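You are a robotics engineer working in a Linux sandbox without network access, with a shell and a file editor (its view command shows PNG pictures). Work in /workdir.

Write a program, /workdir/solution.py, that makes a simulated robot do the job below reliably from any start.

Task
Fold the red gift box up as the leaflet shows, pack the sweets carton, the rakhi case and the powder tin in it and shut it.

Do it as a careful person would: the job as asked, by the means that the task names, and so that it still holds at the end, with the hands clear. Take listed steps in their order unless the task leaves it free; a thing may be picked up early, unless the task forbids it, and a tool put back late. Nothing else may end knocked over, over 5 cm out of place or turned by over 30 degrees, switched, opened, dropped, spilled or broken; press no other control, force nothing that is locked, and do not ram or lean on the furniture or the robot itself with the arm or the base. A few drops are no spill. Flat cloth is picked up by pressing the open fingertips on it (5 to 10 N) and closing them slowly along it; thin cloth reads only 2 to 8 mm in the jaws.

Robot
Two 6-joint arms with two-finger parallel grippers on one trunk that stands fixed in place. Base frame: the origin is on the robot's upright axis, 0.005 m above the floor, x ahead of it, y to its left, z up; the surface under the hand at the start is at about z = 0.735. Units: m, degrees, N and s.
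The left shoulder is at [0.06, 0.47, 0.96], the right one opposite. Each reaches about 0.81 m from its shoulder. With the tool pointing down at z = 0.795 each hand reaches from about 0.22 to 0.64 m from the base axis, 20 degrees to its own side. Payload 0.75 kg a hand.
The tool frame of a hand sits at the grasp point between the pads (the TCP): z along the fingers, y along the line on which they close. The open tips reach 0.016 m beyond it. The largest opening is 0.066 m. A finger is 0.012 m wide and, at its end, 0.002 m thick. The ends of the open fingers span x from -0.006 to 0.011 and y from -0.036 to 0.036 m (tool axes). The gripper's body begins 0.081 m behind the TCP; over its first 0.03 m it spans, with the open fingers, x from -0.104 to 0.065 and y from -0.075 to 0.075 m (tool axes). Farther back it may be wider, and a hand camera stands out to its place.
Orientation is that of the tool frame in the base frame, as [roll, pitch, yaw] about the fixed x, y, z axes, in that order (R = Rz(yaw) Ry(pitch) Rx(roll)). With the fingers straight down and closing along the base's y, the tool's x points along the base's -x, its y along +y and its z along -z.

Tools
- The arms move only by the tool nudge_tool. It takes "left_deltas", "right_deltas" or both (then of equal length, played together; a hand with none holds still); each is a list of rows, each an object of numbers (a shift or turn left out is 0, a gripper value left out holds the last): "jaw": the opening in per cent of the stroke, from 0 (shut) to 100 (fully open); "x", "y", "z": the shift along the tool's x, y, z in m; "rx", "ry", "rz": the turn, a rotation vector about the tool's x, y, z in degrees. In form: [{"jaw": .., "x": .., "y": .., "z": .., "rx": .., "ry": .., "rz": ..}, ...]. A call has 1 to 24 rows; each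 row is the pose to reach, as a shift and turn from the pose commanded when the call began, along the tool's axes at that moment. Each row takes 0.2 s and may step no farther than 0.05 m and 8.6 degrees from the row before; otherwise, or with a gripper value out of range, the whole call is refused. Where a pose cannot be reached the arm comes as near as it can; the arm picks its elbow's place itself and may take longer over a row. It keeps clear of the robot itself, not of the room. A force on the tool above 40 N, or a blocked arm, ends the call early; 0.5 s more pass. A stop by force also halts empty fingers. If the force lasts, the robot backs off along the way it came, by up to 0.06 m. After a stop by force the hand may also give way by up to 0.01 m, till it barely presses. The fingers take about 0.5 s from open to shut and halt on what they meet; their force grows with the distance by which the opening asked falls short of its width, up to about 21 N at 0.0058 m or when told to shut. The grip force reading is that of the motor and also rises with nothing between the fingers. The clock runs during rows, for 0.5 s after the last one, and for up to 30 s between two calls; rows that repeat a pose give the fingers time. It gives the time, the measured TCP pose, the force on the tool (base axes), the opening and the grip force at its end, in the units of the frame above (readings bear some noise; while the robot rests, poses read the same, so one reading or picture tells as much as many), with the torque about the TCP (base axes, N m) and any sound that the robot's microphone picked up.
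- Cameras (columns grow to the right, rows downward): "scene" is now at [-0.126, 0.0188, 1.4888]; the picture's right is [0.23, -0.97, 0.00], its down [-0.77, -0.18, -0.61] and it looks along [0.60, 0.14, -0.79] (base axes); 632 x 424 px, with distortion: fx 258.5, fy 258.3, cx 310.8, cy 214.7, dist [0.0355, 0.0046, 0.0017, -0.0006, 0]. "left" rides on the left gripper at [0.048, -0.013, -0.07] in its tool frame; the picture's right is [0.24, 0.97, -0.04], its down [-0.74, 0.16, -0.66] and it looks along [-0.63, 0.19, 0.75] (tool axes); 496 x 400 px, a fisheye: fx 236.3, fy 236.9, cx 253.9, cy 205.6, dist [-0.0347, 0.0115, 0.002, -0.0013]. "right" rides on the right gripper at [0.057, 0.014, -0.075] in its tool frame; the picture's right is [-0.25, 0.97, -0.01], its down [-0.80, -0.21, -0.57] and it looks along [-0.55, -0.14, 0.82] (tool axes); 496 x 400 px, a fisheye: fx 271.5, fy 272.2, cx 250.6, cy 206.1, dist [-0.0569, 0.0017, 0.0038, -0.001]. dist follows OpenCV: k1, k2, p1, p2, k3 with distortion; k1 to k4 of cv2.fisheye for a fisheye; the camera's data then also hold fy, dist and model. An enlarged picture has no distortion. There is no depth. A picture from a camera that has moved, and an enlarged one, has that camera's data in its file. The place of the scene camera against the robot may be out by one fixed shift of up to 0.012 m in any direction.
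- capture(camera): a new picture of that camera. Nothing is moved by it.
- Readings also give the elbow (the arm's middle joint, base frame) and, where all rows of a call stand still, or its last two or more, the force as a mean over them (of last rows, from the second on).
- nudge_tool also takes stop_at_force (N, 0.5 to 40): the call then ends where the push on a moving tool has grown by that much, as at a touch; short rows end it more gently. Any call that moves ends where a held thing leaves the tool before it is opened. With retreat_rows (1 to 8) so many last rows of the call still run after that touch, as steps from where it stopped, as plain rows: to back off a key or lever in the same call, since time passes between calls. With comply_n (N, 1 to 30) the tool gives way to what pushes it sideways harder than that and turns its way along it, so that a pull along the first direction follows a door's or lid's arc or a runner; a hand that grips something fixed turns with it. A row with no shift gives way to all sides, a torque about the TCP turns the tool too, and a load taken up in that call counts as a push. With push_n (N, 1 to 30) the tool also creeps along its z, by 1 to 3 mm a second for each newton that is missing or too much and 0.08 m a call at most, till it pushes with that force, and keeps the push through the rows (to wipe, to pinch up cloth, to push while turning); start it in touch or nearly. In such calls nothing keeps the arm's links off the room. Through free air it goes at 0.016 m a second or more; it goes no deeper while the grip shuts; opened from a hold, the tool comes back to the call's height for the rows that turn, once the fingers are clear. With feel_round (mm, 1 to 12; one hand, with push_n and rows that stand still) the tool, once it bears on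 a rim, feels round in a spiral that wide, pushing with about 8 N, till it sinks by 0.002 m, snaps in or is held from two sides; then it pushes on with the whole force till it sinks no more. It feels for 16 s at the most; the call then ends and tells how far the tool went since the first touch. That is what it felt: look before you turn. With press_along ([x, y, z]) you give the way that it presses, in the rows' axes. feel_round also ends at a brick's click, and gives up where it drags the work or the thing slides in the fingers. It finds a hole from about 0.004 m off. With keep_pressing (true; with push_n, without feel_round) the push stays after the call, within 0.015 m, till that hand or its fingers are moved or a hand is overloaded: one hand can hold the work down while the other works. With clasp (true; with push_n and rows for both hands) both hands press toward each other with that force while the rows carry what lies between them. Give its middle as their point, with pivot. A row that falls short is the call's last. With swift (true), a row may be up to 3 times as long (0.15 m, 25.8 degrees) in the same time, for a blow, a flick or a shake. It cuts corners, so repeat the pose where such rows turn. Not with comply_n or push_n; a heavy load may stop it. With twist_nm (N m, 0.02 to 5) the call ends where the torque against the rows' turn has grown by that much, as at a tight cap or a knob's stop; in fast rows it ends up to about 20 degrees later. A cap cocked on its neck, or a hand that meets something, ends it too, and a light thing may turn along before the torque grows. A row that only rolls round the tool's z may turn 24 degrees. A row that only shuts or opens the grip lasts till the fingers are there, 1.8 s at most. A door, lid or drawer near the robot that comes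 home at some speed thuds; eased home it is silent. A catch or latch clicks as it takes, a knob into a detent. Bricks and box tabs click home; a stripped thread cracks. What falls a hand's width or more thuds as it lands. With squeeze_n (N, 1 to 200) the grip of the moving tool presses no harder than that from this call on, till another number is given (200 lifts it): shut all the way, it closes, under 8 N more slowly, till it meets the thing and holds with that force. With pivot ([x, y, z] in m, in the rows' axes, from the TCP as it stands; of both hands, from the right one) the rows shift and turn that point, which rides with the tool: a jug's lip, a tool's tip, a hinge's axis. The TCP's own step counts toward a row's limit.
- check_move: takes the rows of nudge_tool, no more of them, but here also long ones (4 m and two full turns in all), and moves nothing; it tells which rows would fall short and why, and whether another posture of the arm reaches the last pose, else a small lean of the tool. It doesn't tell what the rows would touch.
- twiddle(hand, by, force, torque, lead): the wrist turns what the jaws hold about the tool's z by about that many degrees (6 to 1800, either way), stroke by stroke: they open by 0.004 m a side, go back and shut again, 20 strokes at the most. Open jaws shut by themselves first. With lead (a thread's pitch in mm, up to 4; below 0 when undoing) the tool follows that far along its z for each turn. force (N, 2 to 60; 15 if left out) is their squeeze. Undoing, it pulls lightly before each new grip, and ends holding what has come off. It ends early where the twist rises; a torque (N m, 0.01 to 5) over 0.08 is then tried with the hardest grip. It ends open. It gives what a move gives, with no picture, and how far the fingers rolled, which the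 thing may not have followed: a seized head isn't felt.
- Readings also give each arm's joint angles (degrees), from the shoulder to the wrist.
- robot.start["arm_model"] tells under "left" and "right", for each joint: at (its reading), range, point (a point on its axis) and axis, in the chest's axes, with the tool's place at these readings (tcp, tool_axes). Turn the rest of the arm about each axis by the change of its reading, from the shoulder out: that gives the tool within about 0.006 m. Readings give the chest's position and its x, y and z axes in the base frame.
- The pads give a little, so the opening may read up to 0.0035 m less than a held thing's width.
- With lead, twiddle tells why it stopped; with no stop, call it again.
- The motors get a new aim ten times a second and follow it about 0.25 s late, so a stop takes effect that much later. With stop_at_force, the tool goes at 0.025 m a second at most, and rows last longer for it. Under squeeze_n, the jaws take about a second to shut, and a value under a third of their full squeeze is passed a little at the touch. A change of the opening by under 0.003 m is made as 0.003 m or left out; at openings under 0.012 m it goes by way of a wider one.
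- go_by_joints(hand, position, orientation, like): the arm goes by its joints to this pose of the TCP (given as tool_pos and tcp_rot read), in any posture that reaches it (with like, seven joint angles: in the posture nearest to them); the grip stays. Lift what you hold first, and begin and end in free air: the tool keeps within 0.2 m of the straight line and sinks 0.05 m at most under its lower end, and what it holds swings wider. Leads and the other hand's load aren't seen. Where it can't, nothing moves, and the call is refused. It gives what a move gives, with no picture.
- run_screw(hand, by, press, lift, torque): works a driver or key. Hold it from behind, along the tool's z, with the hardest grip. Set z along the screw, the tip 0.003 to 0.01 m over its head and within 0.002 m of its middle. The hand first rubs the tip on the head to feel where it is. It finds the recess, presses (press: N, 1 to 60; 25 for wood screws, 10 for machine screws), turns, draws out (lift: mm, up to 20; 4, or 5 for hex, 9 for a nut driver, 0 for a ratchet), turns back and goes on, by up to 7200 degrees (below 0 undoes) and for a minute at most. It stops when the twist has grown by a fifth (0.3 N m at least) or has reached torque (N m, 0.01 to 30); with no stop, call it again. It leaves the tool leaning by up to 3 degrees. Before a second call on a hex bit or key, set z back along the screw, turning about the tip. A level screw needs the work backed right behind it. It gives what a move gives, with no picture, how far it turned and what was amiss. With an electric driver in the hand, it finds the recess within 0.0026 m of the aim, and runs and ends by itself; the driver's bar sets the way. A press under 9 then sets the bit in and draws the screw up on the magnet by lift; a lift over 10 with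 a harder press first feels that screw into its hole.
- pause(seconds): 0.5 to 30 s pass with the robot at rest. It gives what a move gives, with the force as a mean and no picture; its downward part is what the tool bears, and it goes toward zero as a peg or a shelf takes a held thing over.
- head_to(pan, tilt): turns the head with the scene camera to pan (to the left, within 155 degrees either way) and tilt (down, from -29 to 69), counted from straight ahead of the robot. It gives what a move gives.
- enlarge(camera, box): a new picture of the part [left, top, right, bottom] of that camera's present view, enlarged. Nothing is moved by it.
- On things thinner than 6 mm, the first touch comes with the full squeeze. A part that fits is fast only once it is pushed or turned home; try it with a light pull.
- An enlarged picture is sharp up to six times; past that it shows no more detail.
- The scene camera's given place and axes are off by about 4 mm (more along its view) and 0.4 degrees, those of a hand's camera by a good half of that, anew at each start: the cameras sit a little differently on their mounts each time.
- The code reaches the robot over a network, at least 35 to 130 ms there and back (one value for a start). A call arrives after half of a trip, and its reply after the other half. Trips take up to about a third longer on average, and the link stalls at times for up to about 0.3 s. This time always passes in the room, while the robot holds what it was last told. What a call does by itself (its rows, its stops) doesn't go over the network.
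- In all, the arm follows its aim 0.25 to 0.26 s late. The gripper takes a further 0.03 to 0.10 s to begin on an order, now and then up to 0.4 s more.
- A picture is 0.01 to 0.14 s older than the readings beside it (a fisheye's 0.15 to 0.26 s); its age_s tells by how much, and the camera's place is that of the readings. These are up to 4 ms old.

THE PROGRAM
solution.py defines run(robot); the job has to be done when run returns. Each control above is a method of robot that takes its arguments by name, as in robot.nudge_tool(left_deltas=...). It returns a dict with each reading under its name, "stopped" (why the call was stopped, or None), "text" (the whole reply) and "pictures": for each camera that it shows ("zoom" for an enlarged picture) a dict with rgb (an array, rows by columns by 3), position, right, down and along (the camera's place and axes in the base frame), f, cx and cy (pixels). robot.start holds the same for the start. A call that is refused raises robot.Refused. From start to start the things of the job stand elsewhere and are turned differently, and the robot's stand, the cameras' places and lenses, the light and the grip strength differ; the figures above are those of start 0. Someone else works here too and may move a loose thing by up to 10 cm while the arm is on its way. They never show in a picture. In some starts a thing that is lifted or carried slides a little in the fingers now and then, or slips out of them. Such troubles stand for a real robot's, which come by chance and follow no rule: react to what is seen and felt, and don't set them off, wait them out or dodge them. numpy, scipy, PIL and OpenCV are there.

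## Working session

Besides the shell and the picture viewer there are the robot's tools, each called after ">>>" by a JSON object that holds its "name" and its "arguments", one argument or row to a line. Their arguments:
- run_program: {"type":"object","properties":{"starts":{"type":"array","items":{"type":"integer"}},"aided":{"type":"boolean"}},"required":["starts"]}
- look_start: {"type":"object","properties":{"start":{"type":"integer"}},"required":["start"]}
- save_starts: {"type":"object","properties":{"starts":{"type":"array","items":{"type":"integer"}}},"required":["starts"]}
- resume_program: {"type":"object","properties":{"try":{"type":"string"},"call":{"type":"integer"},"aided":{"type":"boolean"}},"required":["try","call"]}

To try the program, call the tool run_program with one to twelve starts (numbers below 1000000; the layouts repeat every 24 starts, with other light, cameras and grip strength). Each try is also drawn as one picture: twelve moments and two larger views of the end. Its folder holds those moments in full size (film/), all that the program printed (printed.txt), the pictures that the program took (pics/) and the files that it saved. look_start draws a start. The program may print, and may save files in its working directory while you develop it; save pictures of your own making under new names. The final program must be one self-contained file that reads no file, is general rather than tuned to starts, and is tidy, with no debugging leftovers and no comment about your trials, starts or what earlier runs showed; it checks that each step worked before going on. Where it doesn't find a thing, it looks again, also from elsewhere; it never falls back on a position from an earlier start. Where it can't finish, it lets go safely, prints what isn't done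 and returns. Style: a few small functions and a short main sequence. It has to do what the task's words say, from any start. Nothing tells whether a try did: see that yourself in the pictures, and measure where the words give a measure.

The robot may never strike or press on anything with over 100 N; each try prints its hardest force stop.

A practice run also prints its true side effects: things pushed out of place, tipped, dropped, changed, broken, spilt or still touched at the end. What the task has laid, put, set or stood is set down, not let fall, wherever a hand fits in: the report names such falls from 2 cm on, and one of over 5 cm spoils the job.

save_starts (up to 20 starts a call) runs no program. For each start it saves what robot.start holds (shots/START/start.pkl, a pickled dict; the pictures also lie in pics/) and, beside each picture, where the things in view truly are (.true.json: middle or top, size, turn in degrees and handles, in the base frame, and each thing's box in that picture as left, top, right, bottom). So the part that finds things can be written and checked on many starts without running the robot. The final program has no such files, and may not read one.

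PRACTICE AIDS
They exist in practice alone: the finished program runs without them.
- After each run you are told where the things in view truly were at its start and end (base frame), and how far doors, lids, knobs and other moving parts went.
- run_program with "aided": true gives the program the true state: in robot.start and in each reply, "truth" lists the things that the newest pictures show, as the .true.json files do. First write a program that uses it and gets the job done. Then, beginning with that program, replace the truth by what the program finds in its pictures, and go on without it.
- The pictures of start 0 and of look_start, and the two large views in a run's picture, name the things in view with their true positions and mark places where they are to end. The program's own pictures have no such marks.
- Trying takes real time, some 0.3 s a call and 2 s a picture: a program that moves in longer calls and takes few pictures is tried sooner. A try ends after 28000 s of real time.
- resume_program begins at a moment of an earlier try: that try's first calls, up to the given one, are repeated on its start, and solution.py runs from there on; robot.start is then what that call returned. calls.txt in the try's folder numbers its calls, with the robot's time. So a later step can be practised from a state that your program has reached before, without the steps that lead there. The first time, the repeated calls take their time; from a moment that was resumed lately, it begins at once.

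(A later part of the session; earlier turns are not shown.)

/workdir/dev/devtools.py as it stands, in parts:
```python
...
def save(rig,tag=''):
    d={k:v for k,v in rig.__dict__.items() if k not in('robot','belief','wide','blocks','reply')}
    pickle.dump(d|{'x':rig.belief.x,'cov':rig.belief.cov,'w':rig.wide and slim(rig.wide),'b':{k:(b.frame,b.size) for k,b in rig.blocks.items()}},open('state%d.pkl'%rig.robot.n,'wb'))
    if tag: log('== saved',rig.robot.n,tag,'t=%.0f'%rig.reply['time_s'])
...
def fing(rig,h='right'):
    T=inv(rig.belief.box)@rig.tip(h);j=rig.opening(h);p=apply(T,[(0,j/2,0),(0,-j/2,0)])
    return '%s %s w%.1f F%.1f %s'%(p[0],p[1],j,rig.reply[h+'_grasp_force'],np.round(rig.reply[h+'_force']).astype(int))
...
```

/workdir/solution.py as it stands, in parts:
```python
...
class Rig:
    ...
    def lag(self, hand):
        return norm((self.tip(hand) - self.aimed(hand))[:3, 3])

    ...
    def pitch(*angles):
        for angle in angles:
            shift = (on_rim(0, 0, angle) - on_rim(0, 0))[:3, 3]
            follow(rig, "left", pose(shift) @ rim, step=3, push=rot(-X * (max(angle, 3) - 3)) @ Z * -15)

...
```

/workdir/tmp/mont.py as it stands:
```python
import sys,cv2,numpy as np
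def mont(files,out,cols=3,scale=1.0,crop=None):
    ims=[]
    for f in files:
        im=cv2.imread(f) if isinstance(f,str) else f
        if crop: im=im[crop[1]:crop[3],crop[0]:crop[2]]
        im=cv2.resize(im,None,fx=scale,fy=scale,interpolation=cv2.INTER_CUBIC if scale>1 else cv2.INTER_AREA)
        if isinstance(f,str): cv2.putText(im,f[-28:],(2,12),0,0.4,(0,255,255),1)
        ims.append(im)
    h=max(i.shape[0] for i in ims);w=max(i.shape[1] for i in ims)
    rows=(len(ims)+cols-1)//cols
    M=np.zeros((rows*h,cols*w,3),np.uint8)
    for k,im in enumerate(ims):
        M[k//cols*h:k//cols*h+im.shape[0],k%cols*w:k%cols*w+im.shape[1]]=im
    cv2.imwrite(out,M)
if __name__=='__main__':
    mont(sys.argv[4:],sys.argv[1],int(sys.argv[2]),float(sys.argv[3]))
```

>>> {"name": "run_program", "arguments": {
  "starts": [488,489,500,501,487,491]
}}

```text
start 488: the program ran to its end; ended at 1541 s after 751 calls; force stops 0; side effects: none; picture: runs/100_start488/film.png
truly, at the start (base frame, m): red gift box middle [0.395, -0.198, 0.748], turned 165.0 degrees; sweets carton middle [0.522, 0.153, 0.766], turned 173.0 degrees; red gift box inside top [0.394, -0.199, 0.749], turned 165.0 degrees; rakhi case middle [0.484, 0.073, 0.766], turned 62.0 degrees; powder tin middle [0.455, 0.012, 0.767], turned 75.0 degrees; red gift box right side middle [0.281, -0.169, 0.748], turned to -0.0 degrees (shut 90.0, open 0.0); red gift box right front ear middle [0.307, -0.071, 0.748], turned to -0.0 degrees (shut 90.0, open 0.0); red gift box front wall middle [0.42, -0.101, 0.748], turned to -0.0 degrees (shut 90.0, open 0.0); red gift box wall top middle [0.427, -0.073, 0.748], turned to -0.0 degrees (shut 90.0, open 0.0); red gift box inner wall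 middle [0.434, -0.046, 0.748], turned to -0.0 degrees (shut 90.0, open 0.0); red gift box right back ear middle [0.257, -0.266, 0.748], turned to 0.0 degrees (shut 90.0, open 0.0); red gift box back wall middle [0.369, -0.296, 0.748], turned to 0.0 degrees (shut 90.0, open 0.0); red gift box left side middle [0.508, -0.227, 0.748], turned to 0.0 degrees (shut 90.0, open 0.0); red gift box left front ear middle [0.533, -0.129, 0.748], turned to -0.0 degrees (shut 90.0, open 0.0); red gift box right lid wing middle [0.24, -0.366, 0.748], turned to -0.0 degrees (shut 90.0, open 0.0); red gift box left back ear middle [0.483, -0.324, 0.748], turned to 0.0 degrees (shut 90.0, open 0.0)
truly, at the end (base frame, m): red gift box middle [0.316, -0.281, 0.758], turned -166.0 degrees; sweets carton middle [0.522, 0.153, 0.766], turned 173.0 degrees; red gift box inside top [0.316, -0.282, 0.759], turned -166.0 degrees; rakhi case middle [0.484, 0.073, 0.765], turned 62.0 degrees; powder tin middle [0.455, 0.012, 0.765], turned 74.0 degrees; red gift box lid flap middle [0.381, -0.552, 0.797], turned to -3.7 degrees (shut 90.0, open 0.0); red gift box right lid wing middle [0.256, -0.494, 0.771], turned to 0.3 degrees (shut 90.0, open 0.0); red gift box lid middle [0.36, -0.466, 0.77], turned to 40.6 degrees (shut 90.0, open 0.0); red gift box right back ear middle [0.271, -0.365, 0.793], turned to 84.1 degrees (shut 90.0, open 0.0); red gift box back wall middle [0.339, -0.377, 0.758], turned to -30.3 degrees (shut 90.0, open 0.0); red gift box left lid wing middle [0.466, -0.444, 0.771], turned to 0.8 degrees (shut 90.0, open 0.0); red gift box left back ear middle [0.395, -0.338, 0.794], turned to 79.0 degrees (shut 90.0, open 0.0); red gift box right side middle [0.227,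 -0.299, 0.784], turned to 90.3 degrees (shut 90.0, open 0.0)
truly, parts that move: red gift box right side turns from 90 (shut) to 0 (open) degrees: -0 at the start, -0 to 143.8 on the way, 90.3 at the end; red gift box right front ear turns from 90 (shut) to 0 (open) degrees: -0 at the start, -15.8 to 143 on the way, 89.6 at the end; red gift box front wall turns from 90 (shut) to 0 (open) degrees: -0 at the start, -2.8 to 91 on the way, 89.5 at the end; red gift box wall top turns from 90 (shut) to 0 (open) degrees: -0 at the start, -4.3 to 97.1 on the way, 94.3 at the end; red gift box inner wall turns from 90 (shut) to 0 (open) degrees: -0 at the start, -1.2 to 128.4 on the way, 84.9 at the end; red gift box right back ear turns from 90 (shut) to 0 (open) degrees: 0 at the start, -15.7 to 142.7 on the way, 84.1 at the end; red gift box back wall turns from 90 (shut) to 0 (open) degrees: 0 at the start, -30.3 to 2.5 on the way, -30.3 at the end; red gift box left side turns from 90 (shut) to 0 (open) degrees: 0 at the start, 0 to 142.7 on the way, 89.7 at the end
Stopped because the box doesn't look as it should. Not done: raise the back wall and crease the lid; pack the gifts; shut the lid

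start 489: the program ran to its end; ended at 1118 s after 599 calls; force stops 0; side effects: none; picture: runs/100_start489/film.png
truly, at the start (base frame, m): red gift box middle [0.404, -0.358, 0.746], turned 167.0 degrees; sweets carton middle [0.528, 0.078, 0.764], turned 127.0 degrees; red gift box inside top [0.404, -0.359, 0.747], turned 167.0 degrees; rakhi case middle [0.475, 0.009, 0.763], turned -14.0 degrees; powder tin middle [0.44, -0.053, 0.764], turned -19.0 degrees; red gift box back wall middle [0.382, -0.456, 0.746], turned to -0.0 degrees (shut 90.0, open 0.0); small project board middle [0.48, 0.007, 0.75], turned -25.0 degrees; red gift box right back ear middle [0.268, -0.43, 0.746], turned to 0.0 degrees (shut 90.0, open 0.0); red gift box lid middle [0.361, -0.551, 0.746], turned to 0.0 degrees (shut 90.0, open 0.0); red gift box left back ear middle [0.496, -0.481, 0.746], turned to 0.0 degrees (shut 90.0, open 0.0); red gift box right side middle [0.289, -0.332, 0.746], turned to -0.0 degrees (shut 90.0, open 0.0); red gift box left side middle [0.518, -0.383, 0.746], turned to -0.0 degrees (shut 90.0, open 0.0); red gift box right lid wing middle [0.255, -0.531, 0.746], turned to 0.0 degrees (shut 90.0, open 0.0); red gift box left lid wing middle [0.465, -0.578, 0.746], turned to 0.0 degrees (shut 90.0, open 0.0); red gift box front wall middle [0.426, -0.259, 0.746], turned to -0.0 degrees (shut 90.0, open 0.0); red gift box wall top middle [0.432, -0.232, 0.746], turned to -0.0 degrees (shut 90.0, open 0.0)
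truly, at the end (base frame, m): red gift box middle [0.372, -0.257, 0.746], turned -178.0 degrees; sweets carton middle [0.37, -0.294, 0.756], turned 2.0 degrees; red gift box inside top [0.372, -0.258, 0.747], turned -178.0 degrees; rakhi case middle [0.34, -0.229, 0.755], turned 3.0 degrees; powder tin middle [0.405, -0.231, 0.757], turned 29.0 degrees; red gift box right back ear middle [0.311, -0.332, 0.772], turned to 89.5 degrees (shut 90.0, open 0.0); red gift box back wall middle [0.375, -0.332, 0.772], turned to 87.7 degrees (shut 90.0, open 0.0); red gift box left back ear middle [0.438, -0.327, 0.772], turned to 89.5 degrees (shut 90.0, open 0.0); red gift box right lid wing middle [0.284, -0.262, 0.777], turned to 88.3 degrees (shut 90.0, open 0.0); red gift box lid middle [0.372, -0.262, 0.797], turned to 93.0 degrees (shut 90.0, open 0.0); red gift box right side middle [0.281, -0.26, 0.772], turned to 89.7 degrees (shut 90.0, open 0.0)
truly, parts that move: red gift box back wall turns from 90 (shut) to 0 (open) degrees: -0 at the start, -2.2 to 87.7 on the way, 87.7 at the end; red gift box right back ear turns from 90 (shut) to 0 (open) degrees: 0 at the start, -7.9 to 142.2 on the way, 89.5 at the end; red gift box lid turns from 90 (shut) to 0 (open) degrees: 0 at the start, -1.4 to 93 on the way, 93 at the end; red gift box left back ear turns from 90 (shut) to 0 (open) degrees: 0 at the start, -9.2 to 141.4 on the way, 89.5 at the end; red gift box right side turns from 90 (shut) to 0 (open) degrees: -0 at the start, -0 to 141.5 on the way, 89.7 at the end; red gift box left side turns from 90 (shut) to 0 (open) degrees: -0 at the start, -0 to 141.7 on the way, 89.6 at the end; red gift box right lid wing turns from 90 (shut) to 0 (open) degrees: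 0 at the start, -0.2 to 149.9 on the way, 88.3 at the end; red gift box left lid wing turns from 90 (shut) to 0 (open) degrees: 0 at the start, 0 to 145.8 on the way, 88 at the end
The box is folded, packed and shut.

start 500: the program ran to its end; ended at 1354 s after 718 calls; force stops 0; side effects: none; picture: runs/100_start500/film.png
truly, at the start (base frame, m): red gift box middle [0.384, 0.011, 0.738], turned -166.0 degrees; sweets carton middle [0.43, 0.368, 0.755], turned 118.0 degrees; red gift box inside top [0.384, 0.01, 0.739], turned -166.0 degrees; rakhi case middle [0.363, 0.305, 0.755], turned 52.0 degrees; powder tin middle [0.292, 0.283, 0.756], turned 152.0 degrees; red gift box right front ear middle [0.245, 0.08, 0.738], turned to -0.0 degrees (shut 90.0, open 0.0); red gift box right side middle [0.27, -0.018, 0.738], turned to -0.0 degrees (shut 90.0, open 0.0); red gift box front wall middle [0.358, 0.109, 0.738], turned to -0.0 degrees (shut 90.0, open 0.0); red gift box wall top middle [0.351, 0.136, 0.738], turned to -0.0 degrees (shut 90.0, open 0.0); red gift box inner wall middle [0.344, 0.163, 0.738], turned to -0.0 degrees (shut 90.0, open 0.0); red gift box right back ear middle [0.295, -0.115, 0.738], turned to 0.0 degrees (shut 90.0, open 0.0); red gift box back wall middle [0.409, -0.086, 0.738], turned to -0.0 degrees (shut 90.0, open 0.0); small project board middle [0.349, 0.316, 0.742], turned -63.0 degrees; red gift box left front ear middle [0.471, 0.139, 0.738], turned to -0.0 degrees (shut 90.0, open 0.0); red gift box left side middle [0.497, 0.04, 0.738], turned to -0.0 degrees (shut 90.0, open 0.0); red gift box left back ear middle [0.522, -0.056, 0.738], turned to 0.0 degrees (shut 90.0, open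 0.0)
truly, at the end (base frame, m): red gift box middle [0.371, -0.075, 0.738], turned -170.0 degrees; sweets carton middle [0.379, -0.12, 0.749], turned 10.0 degrees; red gift box inside top [0.371, -0.076, 0.739], turned -170.0 degrees; rakhi case middle [0.341, -0.073, 0.748], turned 101.0 degrees; powder tin middle [0.401, -0.06, 0.75], turned -110.0 degrees; small project board middle [0.349, 0.316, 0.742], turned -63.0 degrees; red gift box lid flap middle [0.402, -0.248, 0.907], turned to 68.8 degrees (shut 90.0, open 0.0); red gift box right lid wing middle [0.309, -0.227, 0.841], turned to 86.7 degrees (shut 90.0, open 0.0)
truly, parts that move: red gift box right front ear turns from 90 (shut) to 0 (open) degrees: -0 at the start, -23.5 to 141 on the way, 89.6 at the end; red gift box right side turns from 90 (shut) to 0 (open) degrees: -0 at the start, -0 to 147.4 on the way, 89.5 at the end; red gift box front wall turns from 90 (shut) to 0 (open) degrees: -0 at the start, -0.6 to 90.6 on the way, 89.5 at the end; red gift box wall top turns from 90 (shut) to 0 (open) degrees: -0 at the start, -4.2 to 94.5 on the way, 92.4 at the end; red gift box inner wall turns from 90 (shut) to 0 (open) degrees: -0 at the start, -0 to 125.9 on the way, 86.8 at the end; red gift box right back ear turns from 90 (shut) to 0 (open) degrees: 0 at the start, -23.5 to 142 on the way, 85.7 at the end; red gift box back wall turns from 90 (shut) to 0 (open) degrees: -0 at the start, -2.3 to 90.6 on the way, 33.1 at the end; red gift box left front ear turns from 90 (shut) to 0 (open) degrees: -0 at the start, -8.2 to 140.2 on the way, 89.6 at the end
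Stopped because the box doesn't look as it should. Not done: shut the lid

start 501: the program ran to its end; ended at 1292 s after 693 calls; force stops 0; side effects: none; picture: runs/100_start501/film.png
truly, at the start (base frame, m): red gift box middle [0.418, -0.253, 0.733], turned -168.0 degrees; sweets carton middle [0.499, 0.034, 0.751], turned 57.0 degrees; red gift box inside top [0.418, -0.254, 0.734], turned -168.0 degrees; rakhi case middle [0.422, 0.099, 0.75], turned -70.0 degrees; powder tin middle [0.349, 0.131, 0.75], turned -102.0 degrees; red gift box back wall middle [0.439, -0.352, 0.733], turned to -0.0 degrees (shut 90.0, open 0.0); red gift box left back ear middle [0.553, -0.326, 0.733], turned to 0.0 degrees (shut 90.0, open 0.0); red gift box left side middle [0.532, -0.229, 0.733], turned to -0.0 degrees (shut 90.0, open 0.0); gift box leaflet middle [0.686, -0.308, 0.865], turned -85.0 degrees; red gift box lid middle [0.459, -0.447, 0.733], turned to 0.0 degrees (shut 90.0, open 0.0); red gift box left lid wing middle [0.566, -0.427, 0.733], turned to 0.0 degrees (shut 90.0, open 0.0); red gift box right back ear middle [0.325, -0.376, 0.733], turned to 0.0 degrees (shut 90.0, open 0.0); red gift box front wall middle [0.396, -0.155, 0.733], turned to -0.0 degrees (shut 90.0, open 0.0); red gift box right side middle [0.303, -0.278, 0.733], turned to -0.0 degrees (shut 90.0, open 0.0); red gift box left front ear middle [0.51, -0.129, 0.733], turned to -0.0 degrees (shut 90.0, open 0.0); small project board middle [0.425, 0.094, 0.736], turned -118.0 degrees
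truly, at the end (base frame, m): red gift box middle [0.367, -0.258, 0.733], turned -180.0 degrees; sweets carton middle [0.364, -0.296, 0.745], turned 0.0 degrees; red gift box inside top [0.367, -0.26, 0.734], turned -180.0 degrees; rakhi case middle [0.336, -0.228, 0.743], turned 0.0 degrees; powder tin middle [0.401, -0.234, 0.743], turned 170.0 degrees; red gift box right back ear middle [0.304, -0.331, 0.759], turned to 89.5 degrees (shut 90.0, open 0.0); red gift box back wall middle [0.367, -0.334, 0.759], turned to 87.7 degrees (shut 90.0, open 0.0); red gift box left back ear middle [0.431, -0.331, 0.759], turned to 89.5 degrees (shut 90.0, open 0.0); red gift box right lid wing middle [0.279, -0.261, 0.765], turned to 88.9 degrees (shut 90.0, open 0.0); red gift box lid middle [0.367, -0.264, 0.785], turned to 92.4 degrees (shut 90.0, open 0.0); red gift box right side middle [0.276, -0.259, 0.759], turned to 89.3 degrees (shut 90.0, open 0.0)
truly, parts that move: red gift box back wall turns from 90 (shut) to 0 (open) degrees: -0 at the start, -2.6 to 87.7 on the way, 87.7 at the end; red gift box left back ear turns from 90 (shut) to 0 (open) degrees: 0 at the start, -10.3 to 141.2 on the way, 89.5 at the end; red gift box left side turns from 90 (shut) to 0 (open) degrees: -0 at the start, -0 to 142.7 on the way, 89.2 at the end; red gift box lid turns from 90 (shut) to 0 (open) degrees: 0 at the start, -1.1 to 92.4 on the way, 92.4 at the end; red gift box left lid wing turns from 90 (shut) to 0 (open) degrees: 0 at the start, 0 to 147.5 on the way, 88 at the end; red gift box right back ear turns from 90 (shut) to 0 (open) degrees: 0 at the start, -14.1 to 141.8 on the way, 89.5 at the end; red gift box front wall turns from 90 (shut) to 0 (open) degrees: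 -0 at the start, -1.2 to 90.6 on the way, 89.5 at the end; red gift box right side turns from 90 (shut) to 0 (open) degrees: -0 at the start, -0 to 144.6 on the way, 89.3 at the end
The box is folded, packed and shut.

start 487: the program ran to its end; ended at 1197 s after 657 calls; force stops 1, the hardest at 40 N; side effects: none; picture: runs/100_start487/film.png
truly, at the start (base frame, m): red gift box middle [0.375, -0.298, 0.74], turned -165.0 degrees; sweets carton middle [0.41, 0.031, 0.757], turned -66.0 degrees; red gift box inside top [0.375, -0.299, 0.741], turned -165.0 degrees; rakhi case middle [0.503, -0.005, 0.757], turned 169.0 degrees; powder tin middle [0.579, -0.024, 0.758], turned 164.0 degrees; red gift box back wall middle [0.401, -0.395, 0.74], turned to -0.0 degrees (shut 90.0, open 0.0); small project board middle [0.498, 0.011, 0.743], turned 78.0 degrees; red gift box left side middle [0.488, -0.267, 0.74], turned to -0.0 degrees (shut 90.0, open 0.0); red gift box left back ear middle [0.514, -0.364, 0.74], turned to 0.0 degrees (shut 90.0, open 0.0); red gift box inner wall middle [0.333, -0.146, 0.74], turned to -0.0 degrees (shut 90.0, open 0.0); red gift box wall top middle [0.341, -0.173, 0.74], turned to -0.0 degrees (shut 90.0, open 0.0); red gift box front wall middle [0.348, -0.201, 0.74], turned to -0.0 degrees (shut 90.0, open 0.0); red gift box lid middle [0.427, -0.489, 0.74], turned to 0.0 degrees (shut 90.0, open 0.0); red gift box right side middle [0.262, -0.329, 0.74], turned to 0.0 degrees (shut 90.0, open 0.0); red gift box right back ear middle [0.288, -0.425, 0.74], turned to 0.0 degrees (shut 90.0, open 0.0); red gift box left front ear middle [0.461, -0.169, 0.74], turned to -0.0 degrees (shut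 90.0, open 0.0)
truly, at the end (base frame, m): red gift box middle [0.366, -0.264, 0.74], turned 178.0 degrees; sweets carton middle [0.362, -0.3, 0.75], turned -3.0 degrees; red gift box inside top [0.365, -0.265, 0.741], turned 178.0 degrees; rakhi case middle [0.336, -0.238, 0.75], turned 178.0 degrees; powder tin middle [0.404, -0.241, 0.751], turned 26.0 degrees; red gift box right back ear middle [0.299, -0.333, 0.766], turned to 89.5 degrees (shut 90.0, open 0.0); red gift box back wall middle [0.363, -0.339, 0.766], turned to 87.7 degrees (shut 90.0, open 0.0); red gift box left back ear middle [0.426, -0.338, 0.766], turned to 89.5 degrees (shut 90.0, open 0.0); red gift box lid middle [0.365, -0.269, 0.792], turned to 92.0 degrees (shut 90.0, open 0.0); red gift box right lid wing middle [0.277, -0.262, 0.772], turned to 88.5 degrees (shut 90.0, open 0.0); red gift box right side middle [0.274, -0.26, 0.766], turned to 89.6 degrees (shut 90.0, open 0.0)
truly, parts that move: red gift box back wall turns from 90 (shut) to 0 (open) degrees: -0 at the start, -2.2 to 87.7 on the way, 87.7 at the end; red gift box left side turns from 90 (shut) to 0 (open) degrees: -0 at the start, -0 to 142.4 on the way, 89.5 at the end; red gift box left back ear turns from 90 (shut) to 0 (open) degrees: 0 at the start, -9.6 to 143 on the way, 89.5 at the end; red gift box inner wall turns from 90 (shut) to 0 (open) degrees: -0 at the start, -0 to 126.8 on the way, 85.9 at the end; red gift box wall top turns from 90 (shut) to 0 (open) degrees: -0 at the start, -4.1 to 94.7 on the way, 93.3 at the end; red gift box front wall turns from 90 (shut) to 0 (open) degrees: -0 at the start, -2.2 to 90.6 on the way, 89.5 at the end; red gift box lid turns from 90 (shut) to 0 (open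) degrees: 0 at the start, -1 to 92 on the way, 92 at the end; red gift box right side turns from 90 (shut) to 0 (open) degrees: 0 at the start, 0 to 139.1 on the way, 89.6 at the end
The box is folded, packed and shut.

start 491: the program ran to its end; ended at 1229 s after 665 calls; force stops 0; side effects: none; picture: runs/100_start491/film.png
truly, at the start (base frame, m): red gift box middle [0.451, -0.262, 0.744], turned 173.0 degrees; sweets carton middle [0.429, 0.033, 0.763], turned 103.0 degrees; red gift box inside top [0.451, -0.263, 0.745], turned 173.0 degrees; rakhi case middle [0.51, 0.068, 0.761], turned -8.0 degrees; powder tin middle [0.581, 0.034, 0.762], turned 107.0 degrees; red gift box right side middle [0.334, -0.248, 0.744], turned to -0.0 degrees (shut 90.0, open 0.0); red gift box right back ear middle [0.323, -0.347, 0.744], turned to 0.0 degrees (shut 90.0, open 0.0); red gift box back wall middle [0.439, -0.362, 0.744], turned to -0.0 degrees (shut 90.0, open 0.0); red gift box front wall middle [0.462, -0.162, 0.744], turned to -0.0 degrees (shut 90.0, open 0.0); red gift box right front ear middle [0.347, -0.147, 0.744], turned to -0.0 degrees (shut 90.0, open 0.0); red gift box wall top middle [0.466, -0.133, 0.744], turned to -0.0 degrees (shut 90.0, open 0.0); red gift box lid middle [0.428, -0.458, 0.744], turned to 0.0 degrees (shut 90.0, open 0.0); red gift box right lid wing middle [0.32, -0.449, 0.744], turned to 0.0 degrees (shut 90.0, open 0.0); red gift box left side middle [0.567, -0.275, 0.744], turned to -0.0 degrees (shut 90.0, open 0.0); red gift box left back ear middle [0.555, -0.374, 0.744], turned to 0.0 degrees (shut 90.0, open 0.0); small project board middle [0.518, 0.046, 0.748], turned 102.0 degrees
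truly, at the end (base frame, m): red gift box middle [0.376, -0.265, 0.744], turned -177.0 degrees; sweets carton middle [0.377, -0.303, 0.755], turned -177.0 degrees; red gift box inside top [0.376, -0.266, 0.745], turned -177.0 degrees; rakhi case middle [0.342, -0.238, 0.753], turned -87.0 degrees; powder tin middle [0.411, -0.236, 0.754], turned 65.0 degrees; red gift box right back ear middle [0.317, -0.34, 0.77], turned to 89.5 degrees (shut 90.0, open 0.0); red gift box back wall middle [0.38, -0.34, 0.77], turned to 87.7 degrees (shut 90.0, open 0.0); red gift box right lid wing middle [0.289, -0.271, 0.776], turned to 89.0 degrees (shut 90.0, open 0.0); red gift box left back ear middle [0.444, -0.334, 0.77], turned to 89.5 degrees (shut 90.0, open 0.0); red gift box right side middle [0.285, -0.269, 0.77], turned to 89.4 degrees (shut 90.0, open 0.0); red gift box lid middle [0.377, -0.27, 0.796], turned to 92.3 degrees (shut 90.0, open 0.0)
truly, parts that move: red gift box right side turns from 90 (shut) to 0 (open) degrees: -0 at the start, -0 to 143.4 on the way, 89.4 at the end; red gift box right back ear turns from 90 (shut) to 0 (open) degrees: 0 at the start, -11.6 to 142.5 on the way, 89.5 at the end; red gift box back wall turns from 90 (shut) to 0 (open) degrees: -0 at the start, -2.2 to 87.7 on the way, 87.7 at the end; red gift box front wall turns from 90 (shut) to 0 (open) degrees: -0 at the start, -3.5 to 90.8 on the way, 89.5 at the end; red gift box right front ear turns from 90 (shut) to 0 (open) degrees: -0 at the start, -11.6 to 142.4 on the way, 89.6 at the end; red gift box wall top turns from 90 (shut) to 0 (open) degrees: -0 at the start, -4.9 to 92.4 on the way, 91 at the end; red gift box lid turns from 90 (shut) to 0 (open) degrees: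 0 at the start, -0.9 to 92.3 on the way, 92.3 at the end; red gift box right lid wing turns from 90 (shut) to 0 (open) degrees: 0 at the start, -0.2 to 150.9 on the way, 89 at the end
The box is folded, packed and shut.
```

```bash
cd /workdir; ls runs/100_start488/film | tr '\n' ' '; grep -n pause runs/100_start488/calls.txt | tail -4; ls runs/100_start488/pics | grep png | awk -F_ '$1>440 && $1<520' | tr '\n' ' '; echo; ls runs/100_start500/film | tr '\n' ' '; ls runs/100_start500/pics | grep png | tail -60 | tr '\n' ' '
```

```text
00_0s.png 01_48s.png 02_116s.png 03_188s.png 04_314s.png 05_582s.png 06_659s.png 07_876s.png 08_1041s.png 09_1206s.png 10_1480s.png 11_1541s.png 593:593 1196.4 s pause
636:636 1296.9 s pause
682:682 1395.7 s pause
736:736 1515.4 s pause
447_zoom.png 448_right.png 449_scene.png 450_zoom.png 452_zoom.png 453_right.png 462_zoom.png 463_right.png 468_zoom.png 469_right.png 475_zoom.png 476_right.png 481_zoom.png 482_left.png 489_zoom.png 490_right.png 503_zoom.png 504_right.png 505_scene.png 506_zoom.png 515_zoom.png 517_zoom.png 518_right.png 519_scene.png 
00_0s.png 01_46s.png 02_85s.png 03_150s.png 04_224s.png 05_359s.png 06_601s.png 07_747s.png 08_930s.png 09_1146s.png 10_1322s.png 11_1354s.png 605_zoom.png 607_zoom.png 609_right.png 613_right.png 625_zoom.png 626_zoom.png 627_zoom.png 628_zoom.png 630_left.png 635_left.png 646_zoom.png 647_zoom.png 648_zoom.png 649_zoom.png 651_right.png 656_right.png 668_zoom.png 669_zoom.png 670_zoom.png 671_zoom.png 673_zoom.png 674_right.png 680_zoom.png 681_right.png 685_zoom.png 686_right.png 689_zoom.png 690_left.png 704_zoom.png 705_right.png 710_zoom.png 713_zoom.png 714_right.png 718_zoom.png 719_right.png 725_zoom.png 726_right.png 729_zoom.png 730_right.png 736_zoom.png 737_right.png 740_zoom.png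 741_right.png 744_zoom.png 745_left.png 762_zoom.png 763_scene.png 764_zoom.png 765_zoom.png 766_scene.png 767_zoom.png 768_zoom.png 769_scene.png 770_zoom.png 771_zoom.png 772_scene.png 773_zoom.png 774_zoom.png 775_scene.png 776_zoom.png 
```

View /workdir/runs/100_start488/film.png

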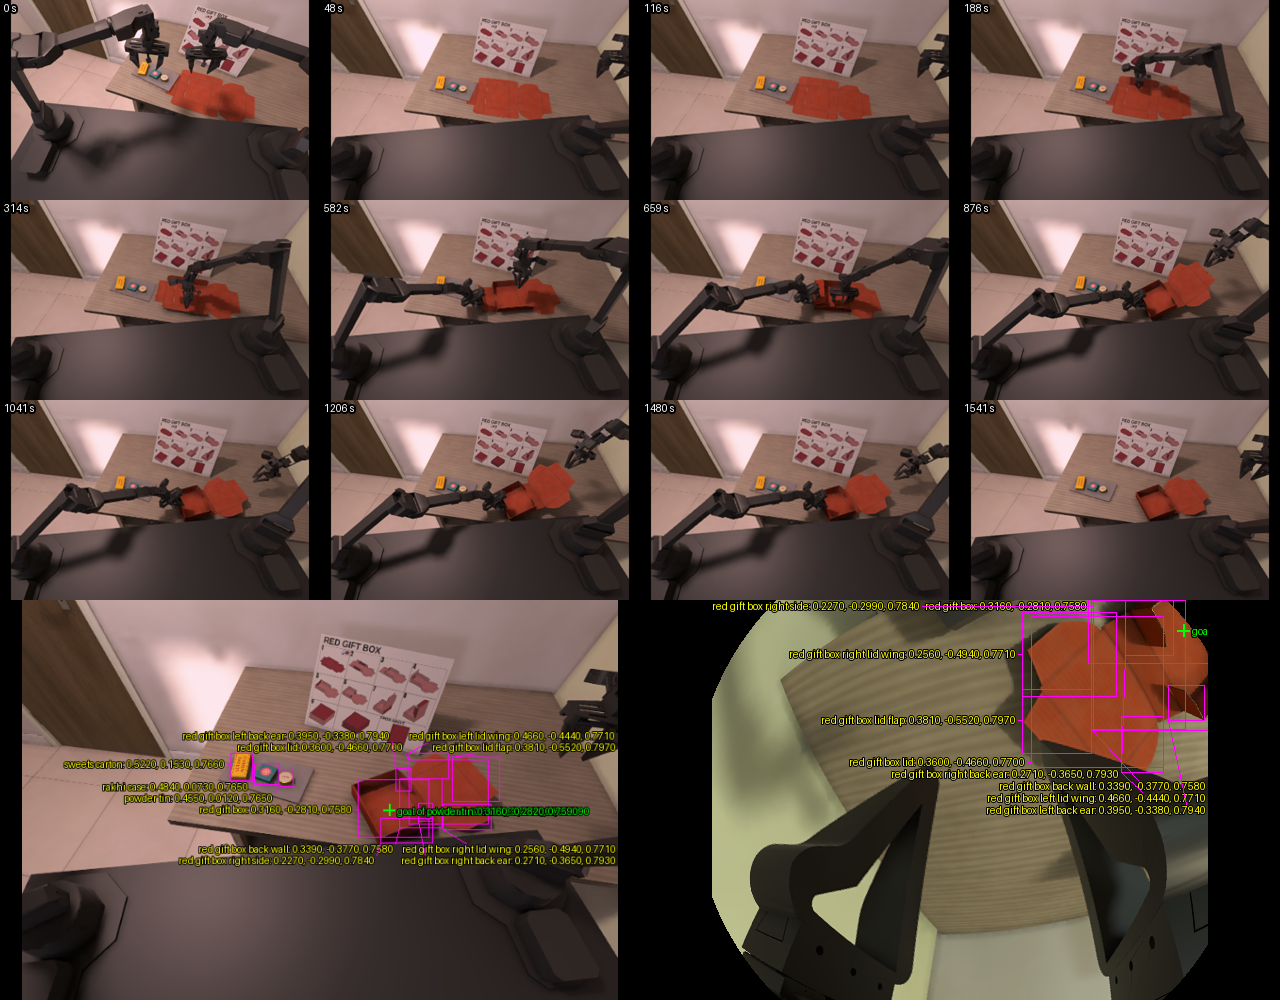

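```bash
cd /workdir && P=runs/100_start488/pics; python3 tmp/mont.py tmp/m.png 4 0.5 $P/{481_zoom,482_left,489_zoom,490_right,503_zoom,504_right,515_zoom}.png runs/100_start488/film/07_876s.png; awk '$2>825 && $2<925 {printf "%s %s %s; ",$1,$2,substr($4,1,3)}' runs/100_start488/calls.txt; P=runs/100_start500/pics; python3 tmp/mont.py tmp/m2.png 4 0.5 $P/{685_zoom,689_zoom,704_zoom,705_right,710_zoom,740_zoom,744_zoom,762_zoom}.png; echo;  awk '$2>1130 {printf "%s %.0f %s; ",$1,$2,substr($4,1,1)}' runs/100_start500/calls.txt
```

```text
432 827.9 nud; 433 829.1 nud; 434 829.3 enl; 435 829.4 cap; 436 830.6 nud; 437 831.7 nud; 438 833.6 nud; 439 835.0 nud; 440 836.5 nud; 441 838.2 nud; 442 838.3 enl; 443 838.5 cap; 444 840.3 nud; 445 844.4 nud; 446 845.8 nud; 447 847.7 nud; 448 849.5 nud; 449 855.1 nud; 450 857.8 nud; 451 867.4 pau; 452 872.3 nud; 453 873.7 nud; 454 875.2 nud; 455 875.4 enl; 456 875.5 cap; 457 876.5 cap; 458 876.7 enl; 459 878.7 nud; 460 880.0 nud; 461 882.7 nud; 462 883.5 go_; 463 885.0 nud; 464 890.5 nud; 465 891.6 nud; 466 892.5 go_; 467 892.6 enl; 468 901.2 nud; 469 901.4 enl; 470 901.5 cap; 471 913.0 cap; 472 913.2 enl; 
617 1133 n; 618 1133 e; 619 1133 c; 620 1135 n; 621 1136 n; 622 1138 n; 623 1140 n; 624 1141 n; 625 1142 e; 626 1142 c; 627 1146 n; 628 1148 n; 629 1148 e; 630 1148 c; 631 1152 n; 632 1156 n; 633 1156 e; 634 1156 c; 635 1157 n; 636 1158 n; 637 1159 n; 638 1160 n; 639 1161 n; 640 1166 n; 641 1172 n; 642 1175 n; 643 1177 n; 644 1180 n; 645 1181 n; 646 1185 n; 647 1188 n; 648 1188 e; 649 1188 c; 650 1195 n; 651 1196 n; 652 1200 n; 653 1201 g; 654 1201 e; 655 1210 n; 656 1210 e; 657 1210 c; 658 1226 n; 659 1231 n; 660 1232 n; 661 1232 e; 662 1232 c; 663 1234 n; 664 1235 n; 665 1237 n; 666 1239 n; 667 1240 n; 668 1240 e; 669 1240 c; 670 1245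 n; 671 1250 n; 672 1250 e; 673 1250 c; 674 1252 n; 675 1253 n; 676 1255 n; 677 1257 n; 678 1258 n; 679 1258 e; 680 1258 c; 681 1263 n; 682 1264 n; 683 1264 e; 684 1264 c; 685 1269 n; 686 1272 n; 687 1272 e; 688 1272 c; 689 1274 n; 690 1275 n; 691 1276 n; 692 1281 n; 693 1287 n; 694 1288 n; 695 1290 n; 696 1291 n; 697 1292 n; 698 1296 n; 699 1297 g; 700 1298 n; 701 1302 n; 702 1305 n; 703 1306 g; 704 1306 e; 705 1311 c; 706 1312 e; 707 1317 e; 708 1322 c; 709 1322 e; 710 1328 e; 711 1333 c; 712 1333 e; 713 1338 e; 714 1344 c; 715 1344 e; 716 1349 e; 717 1354 c; 718 1354 e; 
```

View /workdir/tmp/m.png

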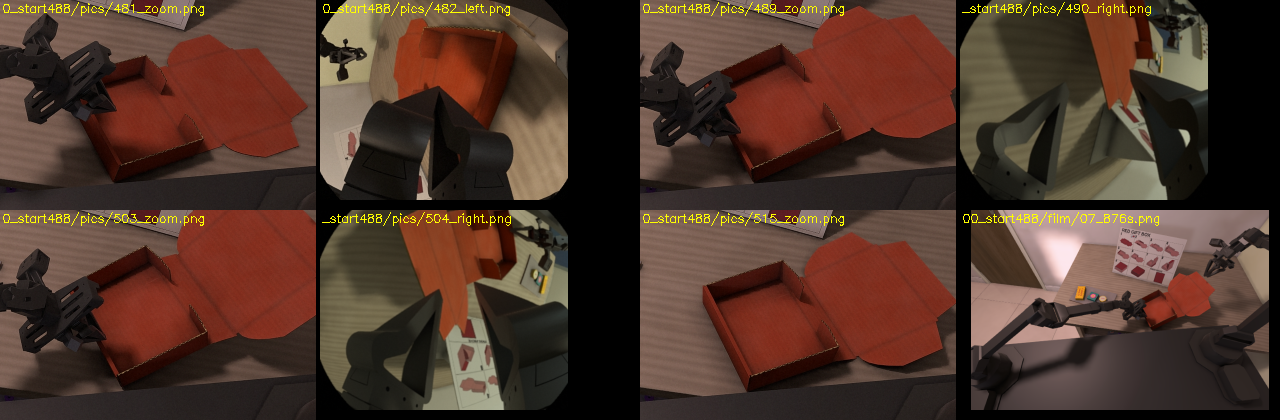

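View /workdir/tmp/m2.png

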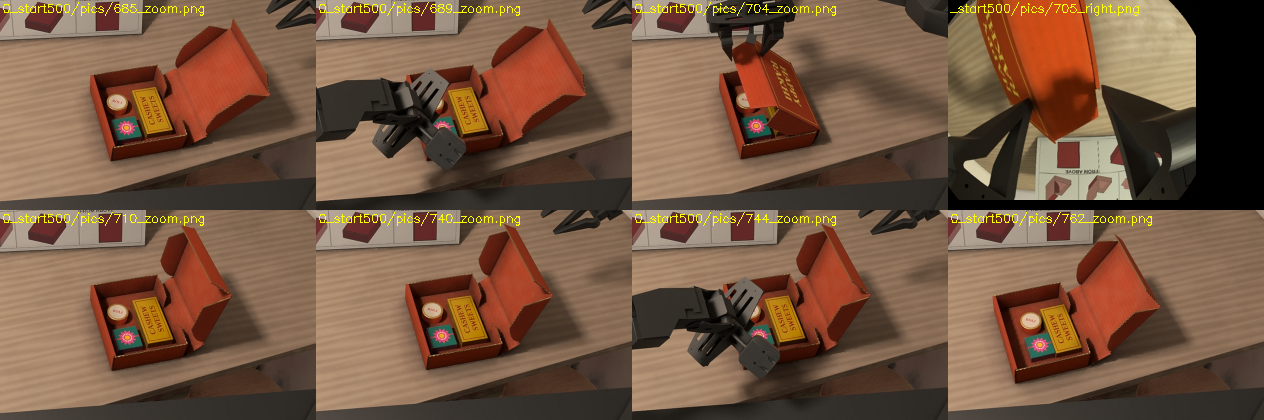

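```bash
cd /workdir
./rs - 99 2 && cat >> solution.py <<'EOF'
_follow=follow
def follow(rig,hand,*path,**k):
    c=traceback.extract_stack()[-2].name
    if c=='tuck':
        for T in path:
            _follow(rig,hand,T,**k);log(' .',hand[0],fing(rig,hand),'lag%.0f'%rig.lag(hand));tr(rig,'','scene','back','lid','flap','far wing','near wing','far side','near side','front')
    else:
        _follow(rig,hand,*path,**k)
        if c in('pitch','raise_back'): log(' .',hand[0],fing(rig,hand));tr(rig,'','scene','back','lid','flap','front');save(rig)
EOF
cp solution.py tmp/trace101.py
```

```text
(no output)
```

>>> {"name": "run_program", "arguments": {
  "starts": [488,500,487],
  "aided": true
}}

```text
start 488: the program ran to its end; ended at 1258 s after 693 calls; force stops 0; side effects: none; picture: runs/101_start488/film.png
truly, at the start (base frame, m): red gift box middle [0.395, -0.198, 0.748], turned 165.0 degrees; sweets carton middle [0.522, 0.153, 0.766], turned 173.0 degrees; red gift box inside top [0.394, -0.199, 0.749], turned 165.0 degrees; rakhi case middle [0.484, 0.073, 0.766], turned 62.0 degrees; powder tin middle [0.455, 0.012, 0.767], turned 75.0 degrees; red gift box right side middle [0.281, -0.169, 0.748], turned to -0.0 degrees (shut 90.0, open 0.0); red gift box right front ear middle [0.307, -0.071, 0.748], turned to -0.0 degrees (shut 90.0, open 0.0); red gift box front wall middle [0.42, -0.101, 0.748], turned to -0.0 degrees (shut 90.0, open 0.0); red gift box wall top middle [0.427, -0.073, 0.748], turned to -0.0 degrees (shut 90.0, open 0.0); red gift box inner wall middle [0.434, -0.046, 0.748], turned to -0.0 degrees (shut 90.0, open 0.0); red gift box right back ear middle [0.257, -0.266, 0.748], turned to 0.0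 degrees (shut 90.0, open 0.0); red gift box back wall middle [0.369, -0.296, 0.748], turned to 0.0 degrees (shut 90.0, open 0.0); red gift box left side middle [0.508, -0.227, 0.748], turned to 0.0 degrees (shut 90.0, open 0.0); red gift box left front ear middle [0.533, -0.129, 0.748], turned to -0.0 degrees (shut 90.0, open 0.0); red gift box right lid wing middle [0.24, -0.366, 0.748], turned to -0.0 degrees (shut 90.0, open 0.0); red gift box left back ear middle [0.483, -0.324, 0.748], turned to 0.0 degrees (shut 90.0, open 0.0)
truly, at the end (base frame, m): red gift box middle [0.345, -0.272, 0.748], turned 175.0 degrees; sweets carton middle [0.342, -0.308, 0.759], turned -5.0 degrees; red gift box inside top [0.345, -0.273, 0.749], turned 175.0 degrees; rakhi case middle [0.32, -0.241, 0.758], turned 175.0 degrees; powder tin middle [0.384, -0.245, 0.759], turned 114.0 degrees; red gift box right back ear middle [0.276, -0.338, 0.774], turned to 89.5 degrees (shut 90.0, open 0.0); red gift box back wall middle [0.339, -0.347, 0.774], turned to 87.6 degrees (shut 90.0, open 0.0); red gift box left back ear middle [0.402, -0.349, 0.774], turned to 89.5 degrees (shut 90.0, open 0.0); red gift box lid middle [0.345, -0.277, 0.802], turned to 91.2 degrees (shut 90.0, open 0.0); red gift box right lid wing middle [0.257, -0.266, 0.781], turned to 88.0 degrees (shut 90.0, open 0.0); red gift box right side middle [0.254, -0.264, 0.774], turned to 89.4 degrees (shut 90.0, open 0.0); red gift box left lid wing middle [0.433, -0.281, 0.781], turned to 87.9 degrees (shut 90.0, open 0.0)
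truly, parts that move: red gift box right side turns from 90 (shut) to 0 (open) degrees: -0 at the start, -0 to 144.6 on the way, 89.4 at the end; red gift box right front ear turns from 90 (shut) to 0 (open) degrees: -0 at the start, -14.2 to 142.2 on the way, 89.6 at the end; red gift box front wall turns from 90 (shut) to 0 (open) degrees: -0 at the start, -1 to 90.9 on the way, 89.5 at the end; red gift box wall top turns from 90 (shut) to 0 (open) degrees: -0 at the start, -4.2 to 93.4 on the way, 90.6 at the end; red gift box inner wall turns from 90 (shut) to 0 (open) degrees: -0 at the start, -1 to 127.3 on the way, 88.6 at the end; red gift box right back ear turns from 90 (shut) to 0 (open) degrees: 0 at the start, -14.2 to 143 on the way, 89.5 at the end; red gift box back wall turns from 90 (shut) to 0 (open) degrees: 0 at the start, -2.1 to 87.6 on the way, 87.6 at the end; red gift box left side turns from 90 (shut) to 0 (open) degrees: 0 at the start, 0 to 143.8 on the way, 89.2 at the end

start 500: the program ran to its end; ended at 1101 s after 636 calls; force stops 0; side effects: none; picture: runs/101_start500/film.png
truly, at the start (base frame, m): red gift box middle [0.384, 0.011, 0.738], turned -166.0 degrees; sweets carton middle [0.43, 0.368, 0.755], turned 118.0 degrees; red gift box inside top [0.384, 0.01, 0.739], turned -166.0 degrees; rakhi case middle [0.363, 0.305, 0.755], turned 52.0 degrees; powder tin middle [0.292, 0.283, 0.756], turned 152.0 degrees; red gift box right front ear middle [0.245, 0.08, 0.738], turned to -0.0 degrees (shut 90.0, open 0.0); red gift box right side middle [0.27, -0.018, 0.738], turned to -0.0 degrees (shut 90.0, open 0.0); red gift box front wall middle [0.358, 0.109, 0.738], turned to -0.0 degrees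 (shut 90.0, open 0.0); red gift box wall top middle [0.351, 0.136, 0.738], turned to -0.0 degrees (shut 90.0, open 0.0); red gift box inner wall middle [0.344, 0.163, 0.738], turned to -0.0 degrees (shut 90.0, open 0.0); red gift box right back ear middle [0.295, -0.115, 0.738], turned to 0.0 degrees (shut 90.0, open 0.0); red gift box back wall middle [0.409, -0.086, 0.738], turned to -0.0 degrees (shut 90.0, open 0.0); small project board middle [0.349, 0.316, 0.742], turned -63.0 degrees; red gift box left front ear middle [0.471, 0.139, 0.738], turned to -0.0 degrees (shut 90.0, open 0.0); red gift box left side middle [0.497, 0.04, 0.738], turned to -0.0 degrees (shut 90.0, open 0.0); red gift box left back ear middle [0.522, -0.056, 0.738], turned to 0.0 degrees (shut 90.0, open 0.0)
truly, at the end (base frame, m): red gift box middle [0.409, -0.162, 0.738], turned 162.0 degrees; sweets carton middle [0.398, -0.197, 0.749], turned -18.0 degrees; red gift box inside top [0.409, -0.164, 0.739], turned 162.0 degrees; rakhi case middle [0.389, -0.124, 0.748], turned 72.0 degrees; powder tin middle [0.45, -0.147, 0.75], turned -135.0 degrees; small project board middle [0.349, 0.316, 0.742], turned -63.0 degrees
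truly, parts that move: red gift box right front ear turns from 90 (shut) to 0 (open) degrees: -0 at the start, -2 to 143.5 on the way, 89.6 at the end; red gift box right side turns from 90 (shut) to 0 (open) degrees: -0 at the start, -0 to 138.1 on the way, 89.2 at the end; red gift box front wall turns from 90 (shut) to 0 (open) degrees: -0 at the start, -3.6 to 90.9 on the way, 89.5 at the end; red gift box wall top turns from 90 (shut) to 0 (open) degrees: -0 at the start, -4.1 to 90.1 on the way, 87.8 at the end; red gift box inner wall turns from 90 (shut) to 0 (open) degrees: -0 at the start, -1.1 to 125.1 on the way, 91.4 at the end; red gift box right back ear turns from 90 (shut) to 0 (open) degrees: 0 at the start, -1.6 to 142.1 on the way, 87.3 at the end; red gift box back wall turns from 90 (shut) to 0 (open) degrees: -0 at the start, -2.2 to 87.7 on the way, 87.7 at the end; red gift box left front ear turns from 90 (shut) to 0 (open) degrees: -0 at the start, -7.3 to 143.4 on the way, 89.6 at the end

start 487: the program ran to its end; ended at 1227 s after 726 calls; force stops 0; side effects: none; picture: runs/101_start487/film.png
truly, at the start (base frame, m): red gift box middle [0.375, -0.298, 0.74], turned -165.0 degrees; sweets carton middle [0.41, 0.031, 0.757], turned -66.0 degrees; red gift box inside top [0.375, -0.299, 0.741], turned -165.0 degrees; rakhi case middle [0.503, -0.005, 0.757], turned 169.0 degrees; powder tin middle [0.579, -0.024, 0.758], turned 164.0 degrees; red gift box back wall middle [0.401, -0.395, 0.74], turned to -0.0 degrees (shut 90.0, open 0.0); small project board middle [0.498, 0.011, 0.743], turned 78.0 degrees; red gift box left side middle [0.488, -0.267, 0.74], turned to -0.0 degrees (shut 90.0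, open 0.0); red gift box left back ear middle [0.514, -0.364, 0.74], turned to 0.0 degrees (shut 90.0, open 0.0); red gift box inner wall middle [0.333, -0.146, 0.74], turned to -0.0 degrees (shut 90.0, open 0.0); red gift box wall top middle [0.341, -0.173, 0.74], turned to -0.0 degrees (shut 90.0, open 0.0); red gift box front wall middle [0.348, -0.201, 0.74], turned to -0.0 degrees (shut 90.0, open 0.0); red gift box lid middle [0.427, -0.489, 0.74], turned to 0.0 degrees (shut 90.0, open 0.0); red gift box right side middle [0.262, -0.329, 0.74], turned to 0.0 degrees (shut 90.0, open 0.0); red gift box right back ear middle [0.288, -0.425, 0.74], turned to 0.0 degrees (shut 90.0, open 0.0); red gift box left front ear middle [0.461, -0.169, 0.74], turned to -0.0 degrees (shut 90.0, open 0.0)
truly, at the end (base frame, m): red gift box middle [0.365, -0.264, 0.74], turned 177.0 degrees; sweets carton middle [0.36, -0.3, 0.75], turned -3.0 degrees; red gift box inside top [0.364, -0.266, 0.741], turned 177.0 degrees; rakhi case middle [0.335, -0.236, 0.75], turned 177.0 degrees; powder tin middle [0.401, -0.238, 0.751], turned -151.0 degrees; red gift box right back ear middle [0.297, -0.334, 0.766], turned to 89.5 degrees (shut 90.0, open 0.0); red gift box back wall middle [0.361, -0.34, 0.766], turned to 87.7 degrees (shut 90.0, open 0.0); red gift box left back ear middle [0.424, -0.34, 0.766], turned to 89.5 degrees (shut 90.0, open 0.0); red gift box lid middle [0.364, -0.27, 0.792], turned to 92.6 degrees (shut 90.0, open 0.0); red gift box right lid wing middle [0.276, -0.262, 0.771], turned to 88.0 degrees (shut 90.0, open 0.0); red gift box right side middle [0.273, -0.26, 0.766], turned to 89.4 degrees (shut 90.0, open 0.0)
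truly, parts that move: red gift box back wall turns from 90 (shut) to 0 (open) degrees: -0 at the start, -2.3 to 87.7 on the way, 87.7 at the end; red gift box left side turns from 90 (shut) to 0 (open) degrees: -0 at the start, -0 to 143.1 on the way, 89.3 at the end; red gift box left back ear turns from 90 (shut) to 0 (open) degrees: 0 at the start, -11 to 142.2 on the way, 89.5 at the end; red gift box inner wall turns from 90 (shut) to 0 (open) degrees: -0 at the start, -1.4 to 126.1 on the way, 87.6 at the end; red gift box wall top turns from 90 (shut) to 0 (open) degrees: -0 at the start, -4.4 to 93 on the way, 91.6 at the end; red gift box front wall turns from 90 (shut) to 0 (open) degrees: -0 at the start, -4.7 to 90.6 on the way, 89.5 at the end; red gift box lid turns from 90 (shut) to 0 (open) degrees: 0 at the start, -0.9 to 92.6 on the way, 92.6 at the end; red gift box right side turns from 90 (shut) to 0 (open) degrees: 0 at the start, 0 to 145.3 on the way, 89.4 at the end
```

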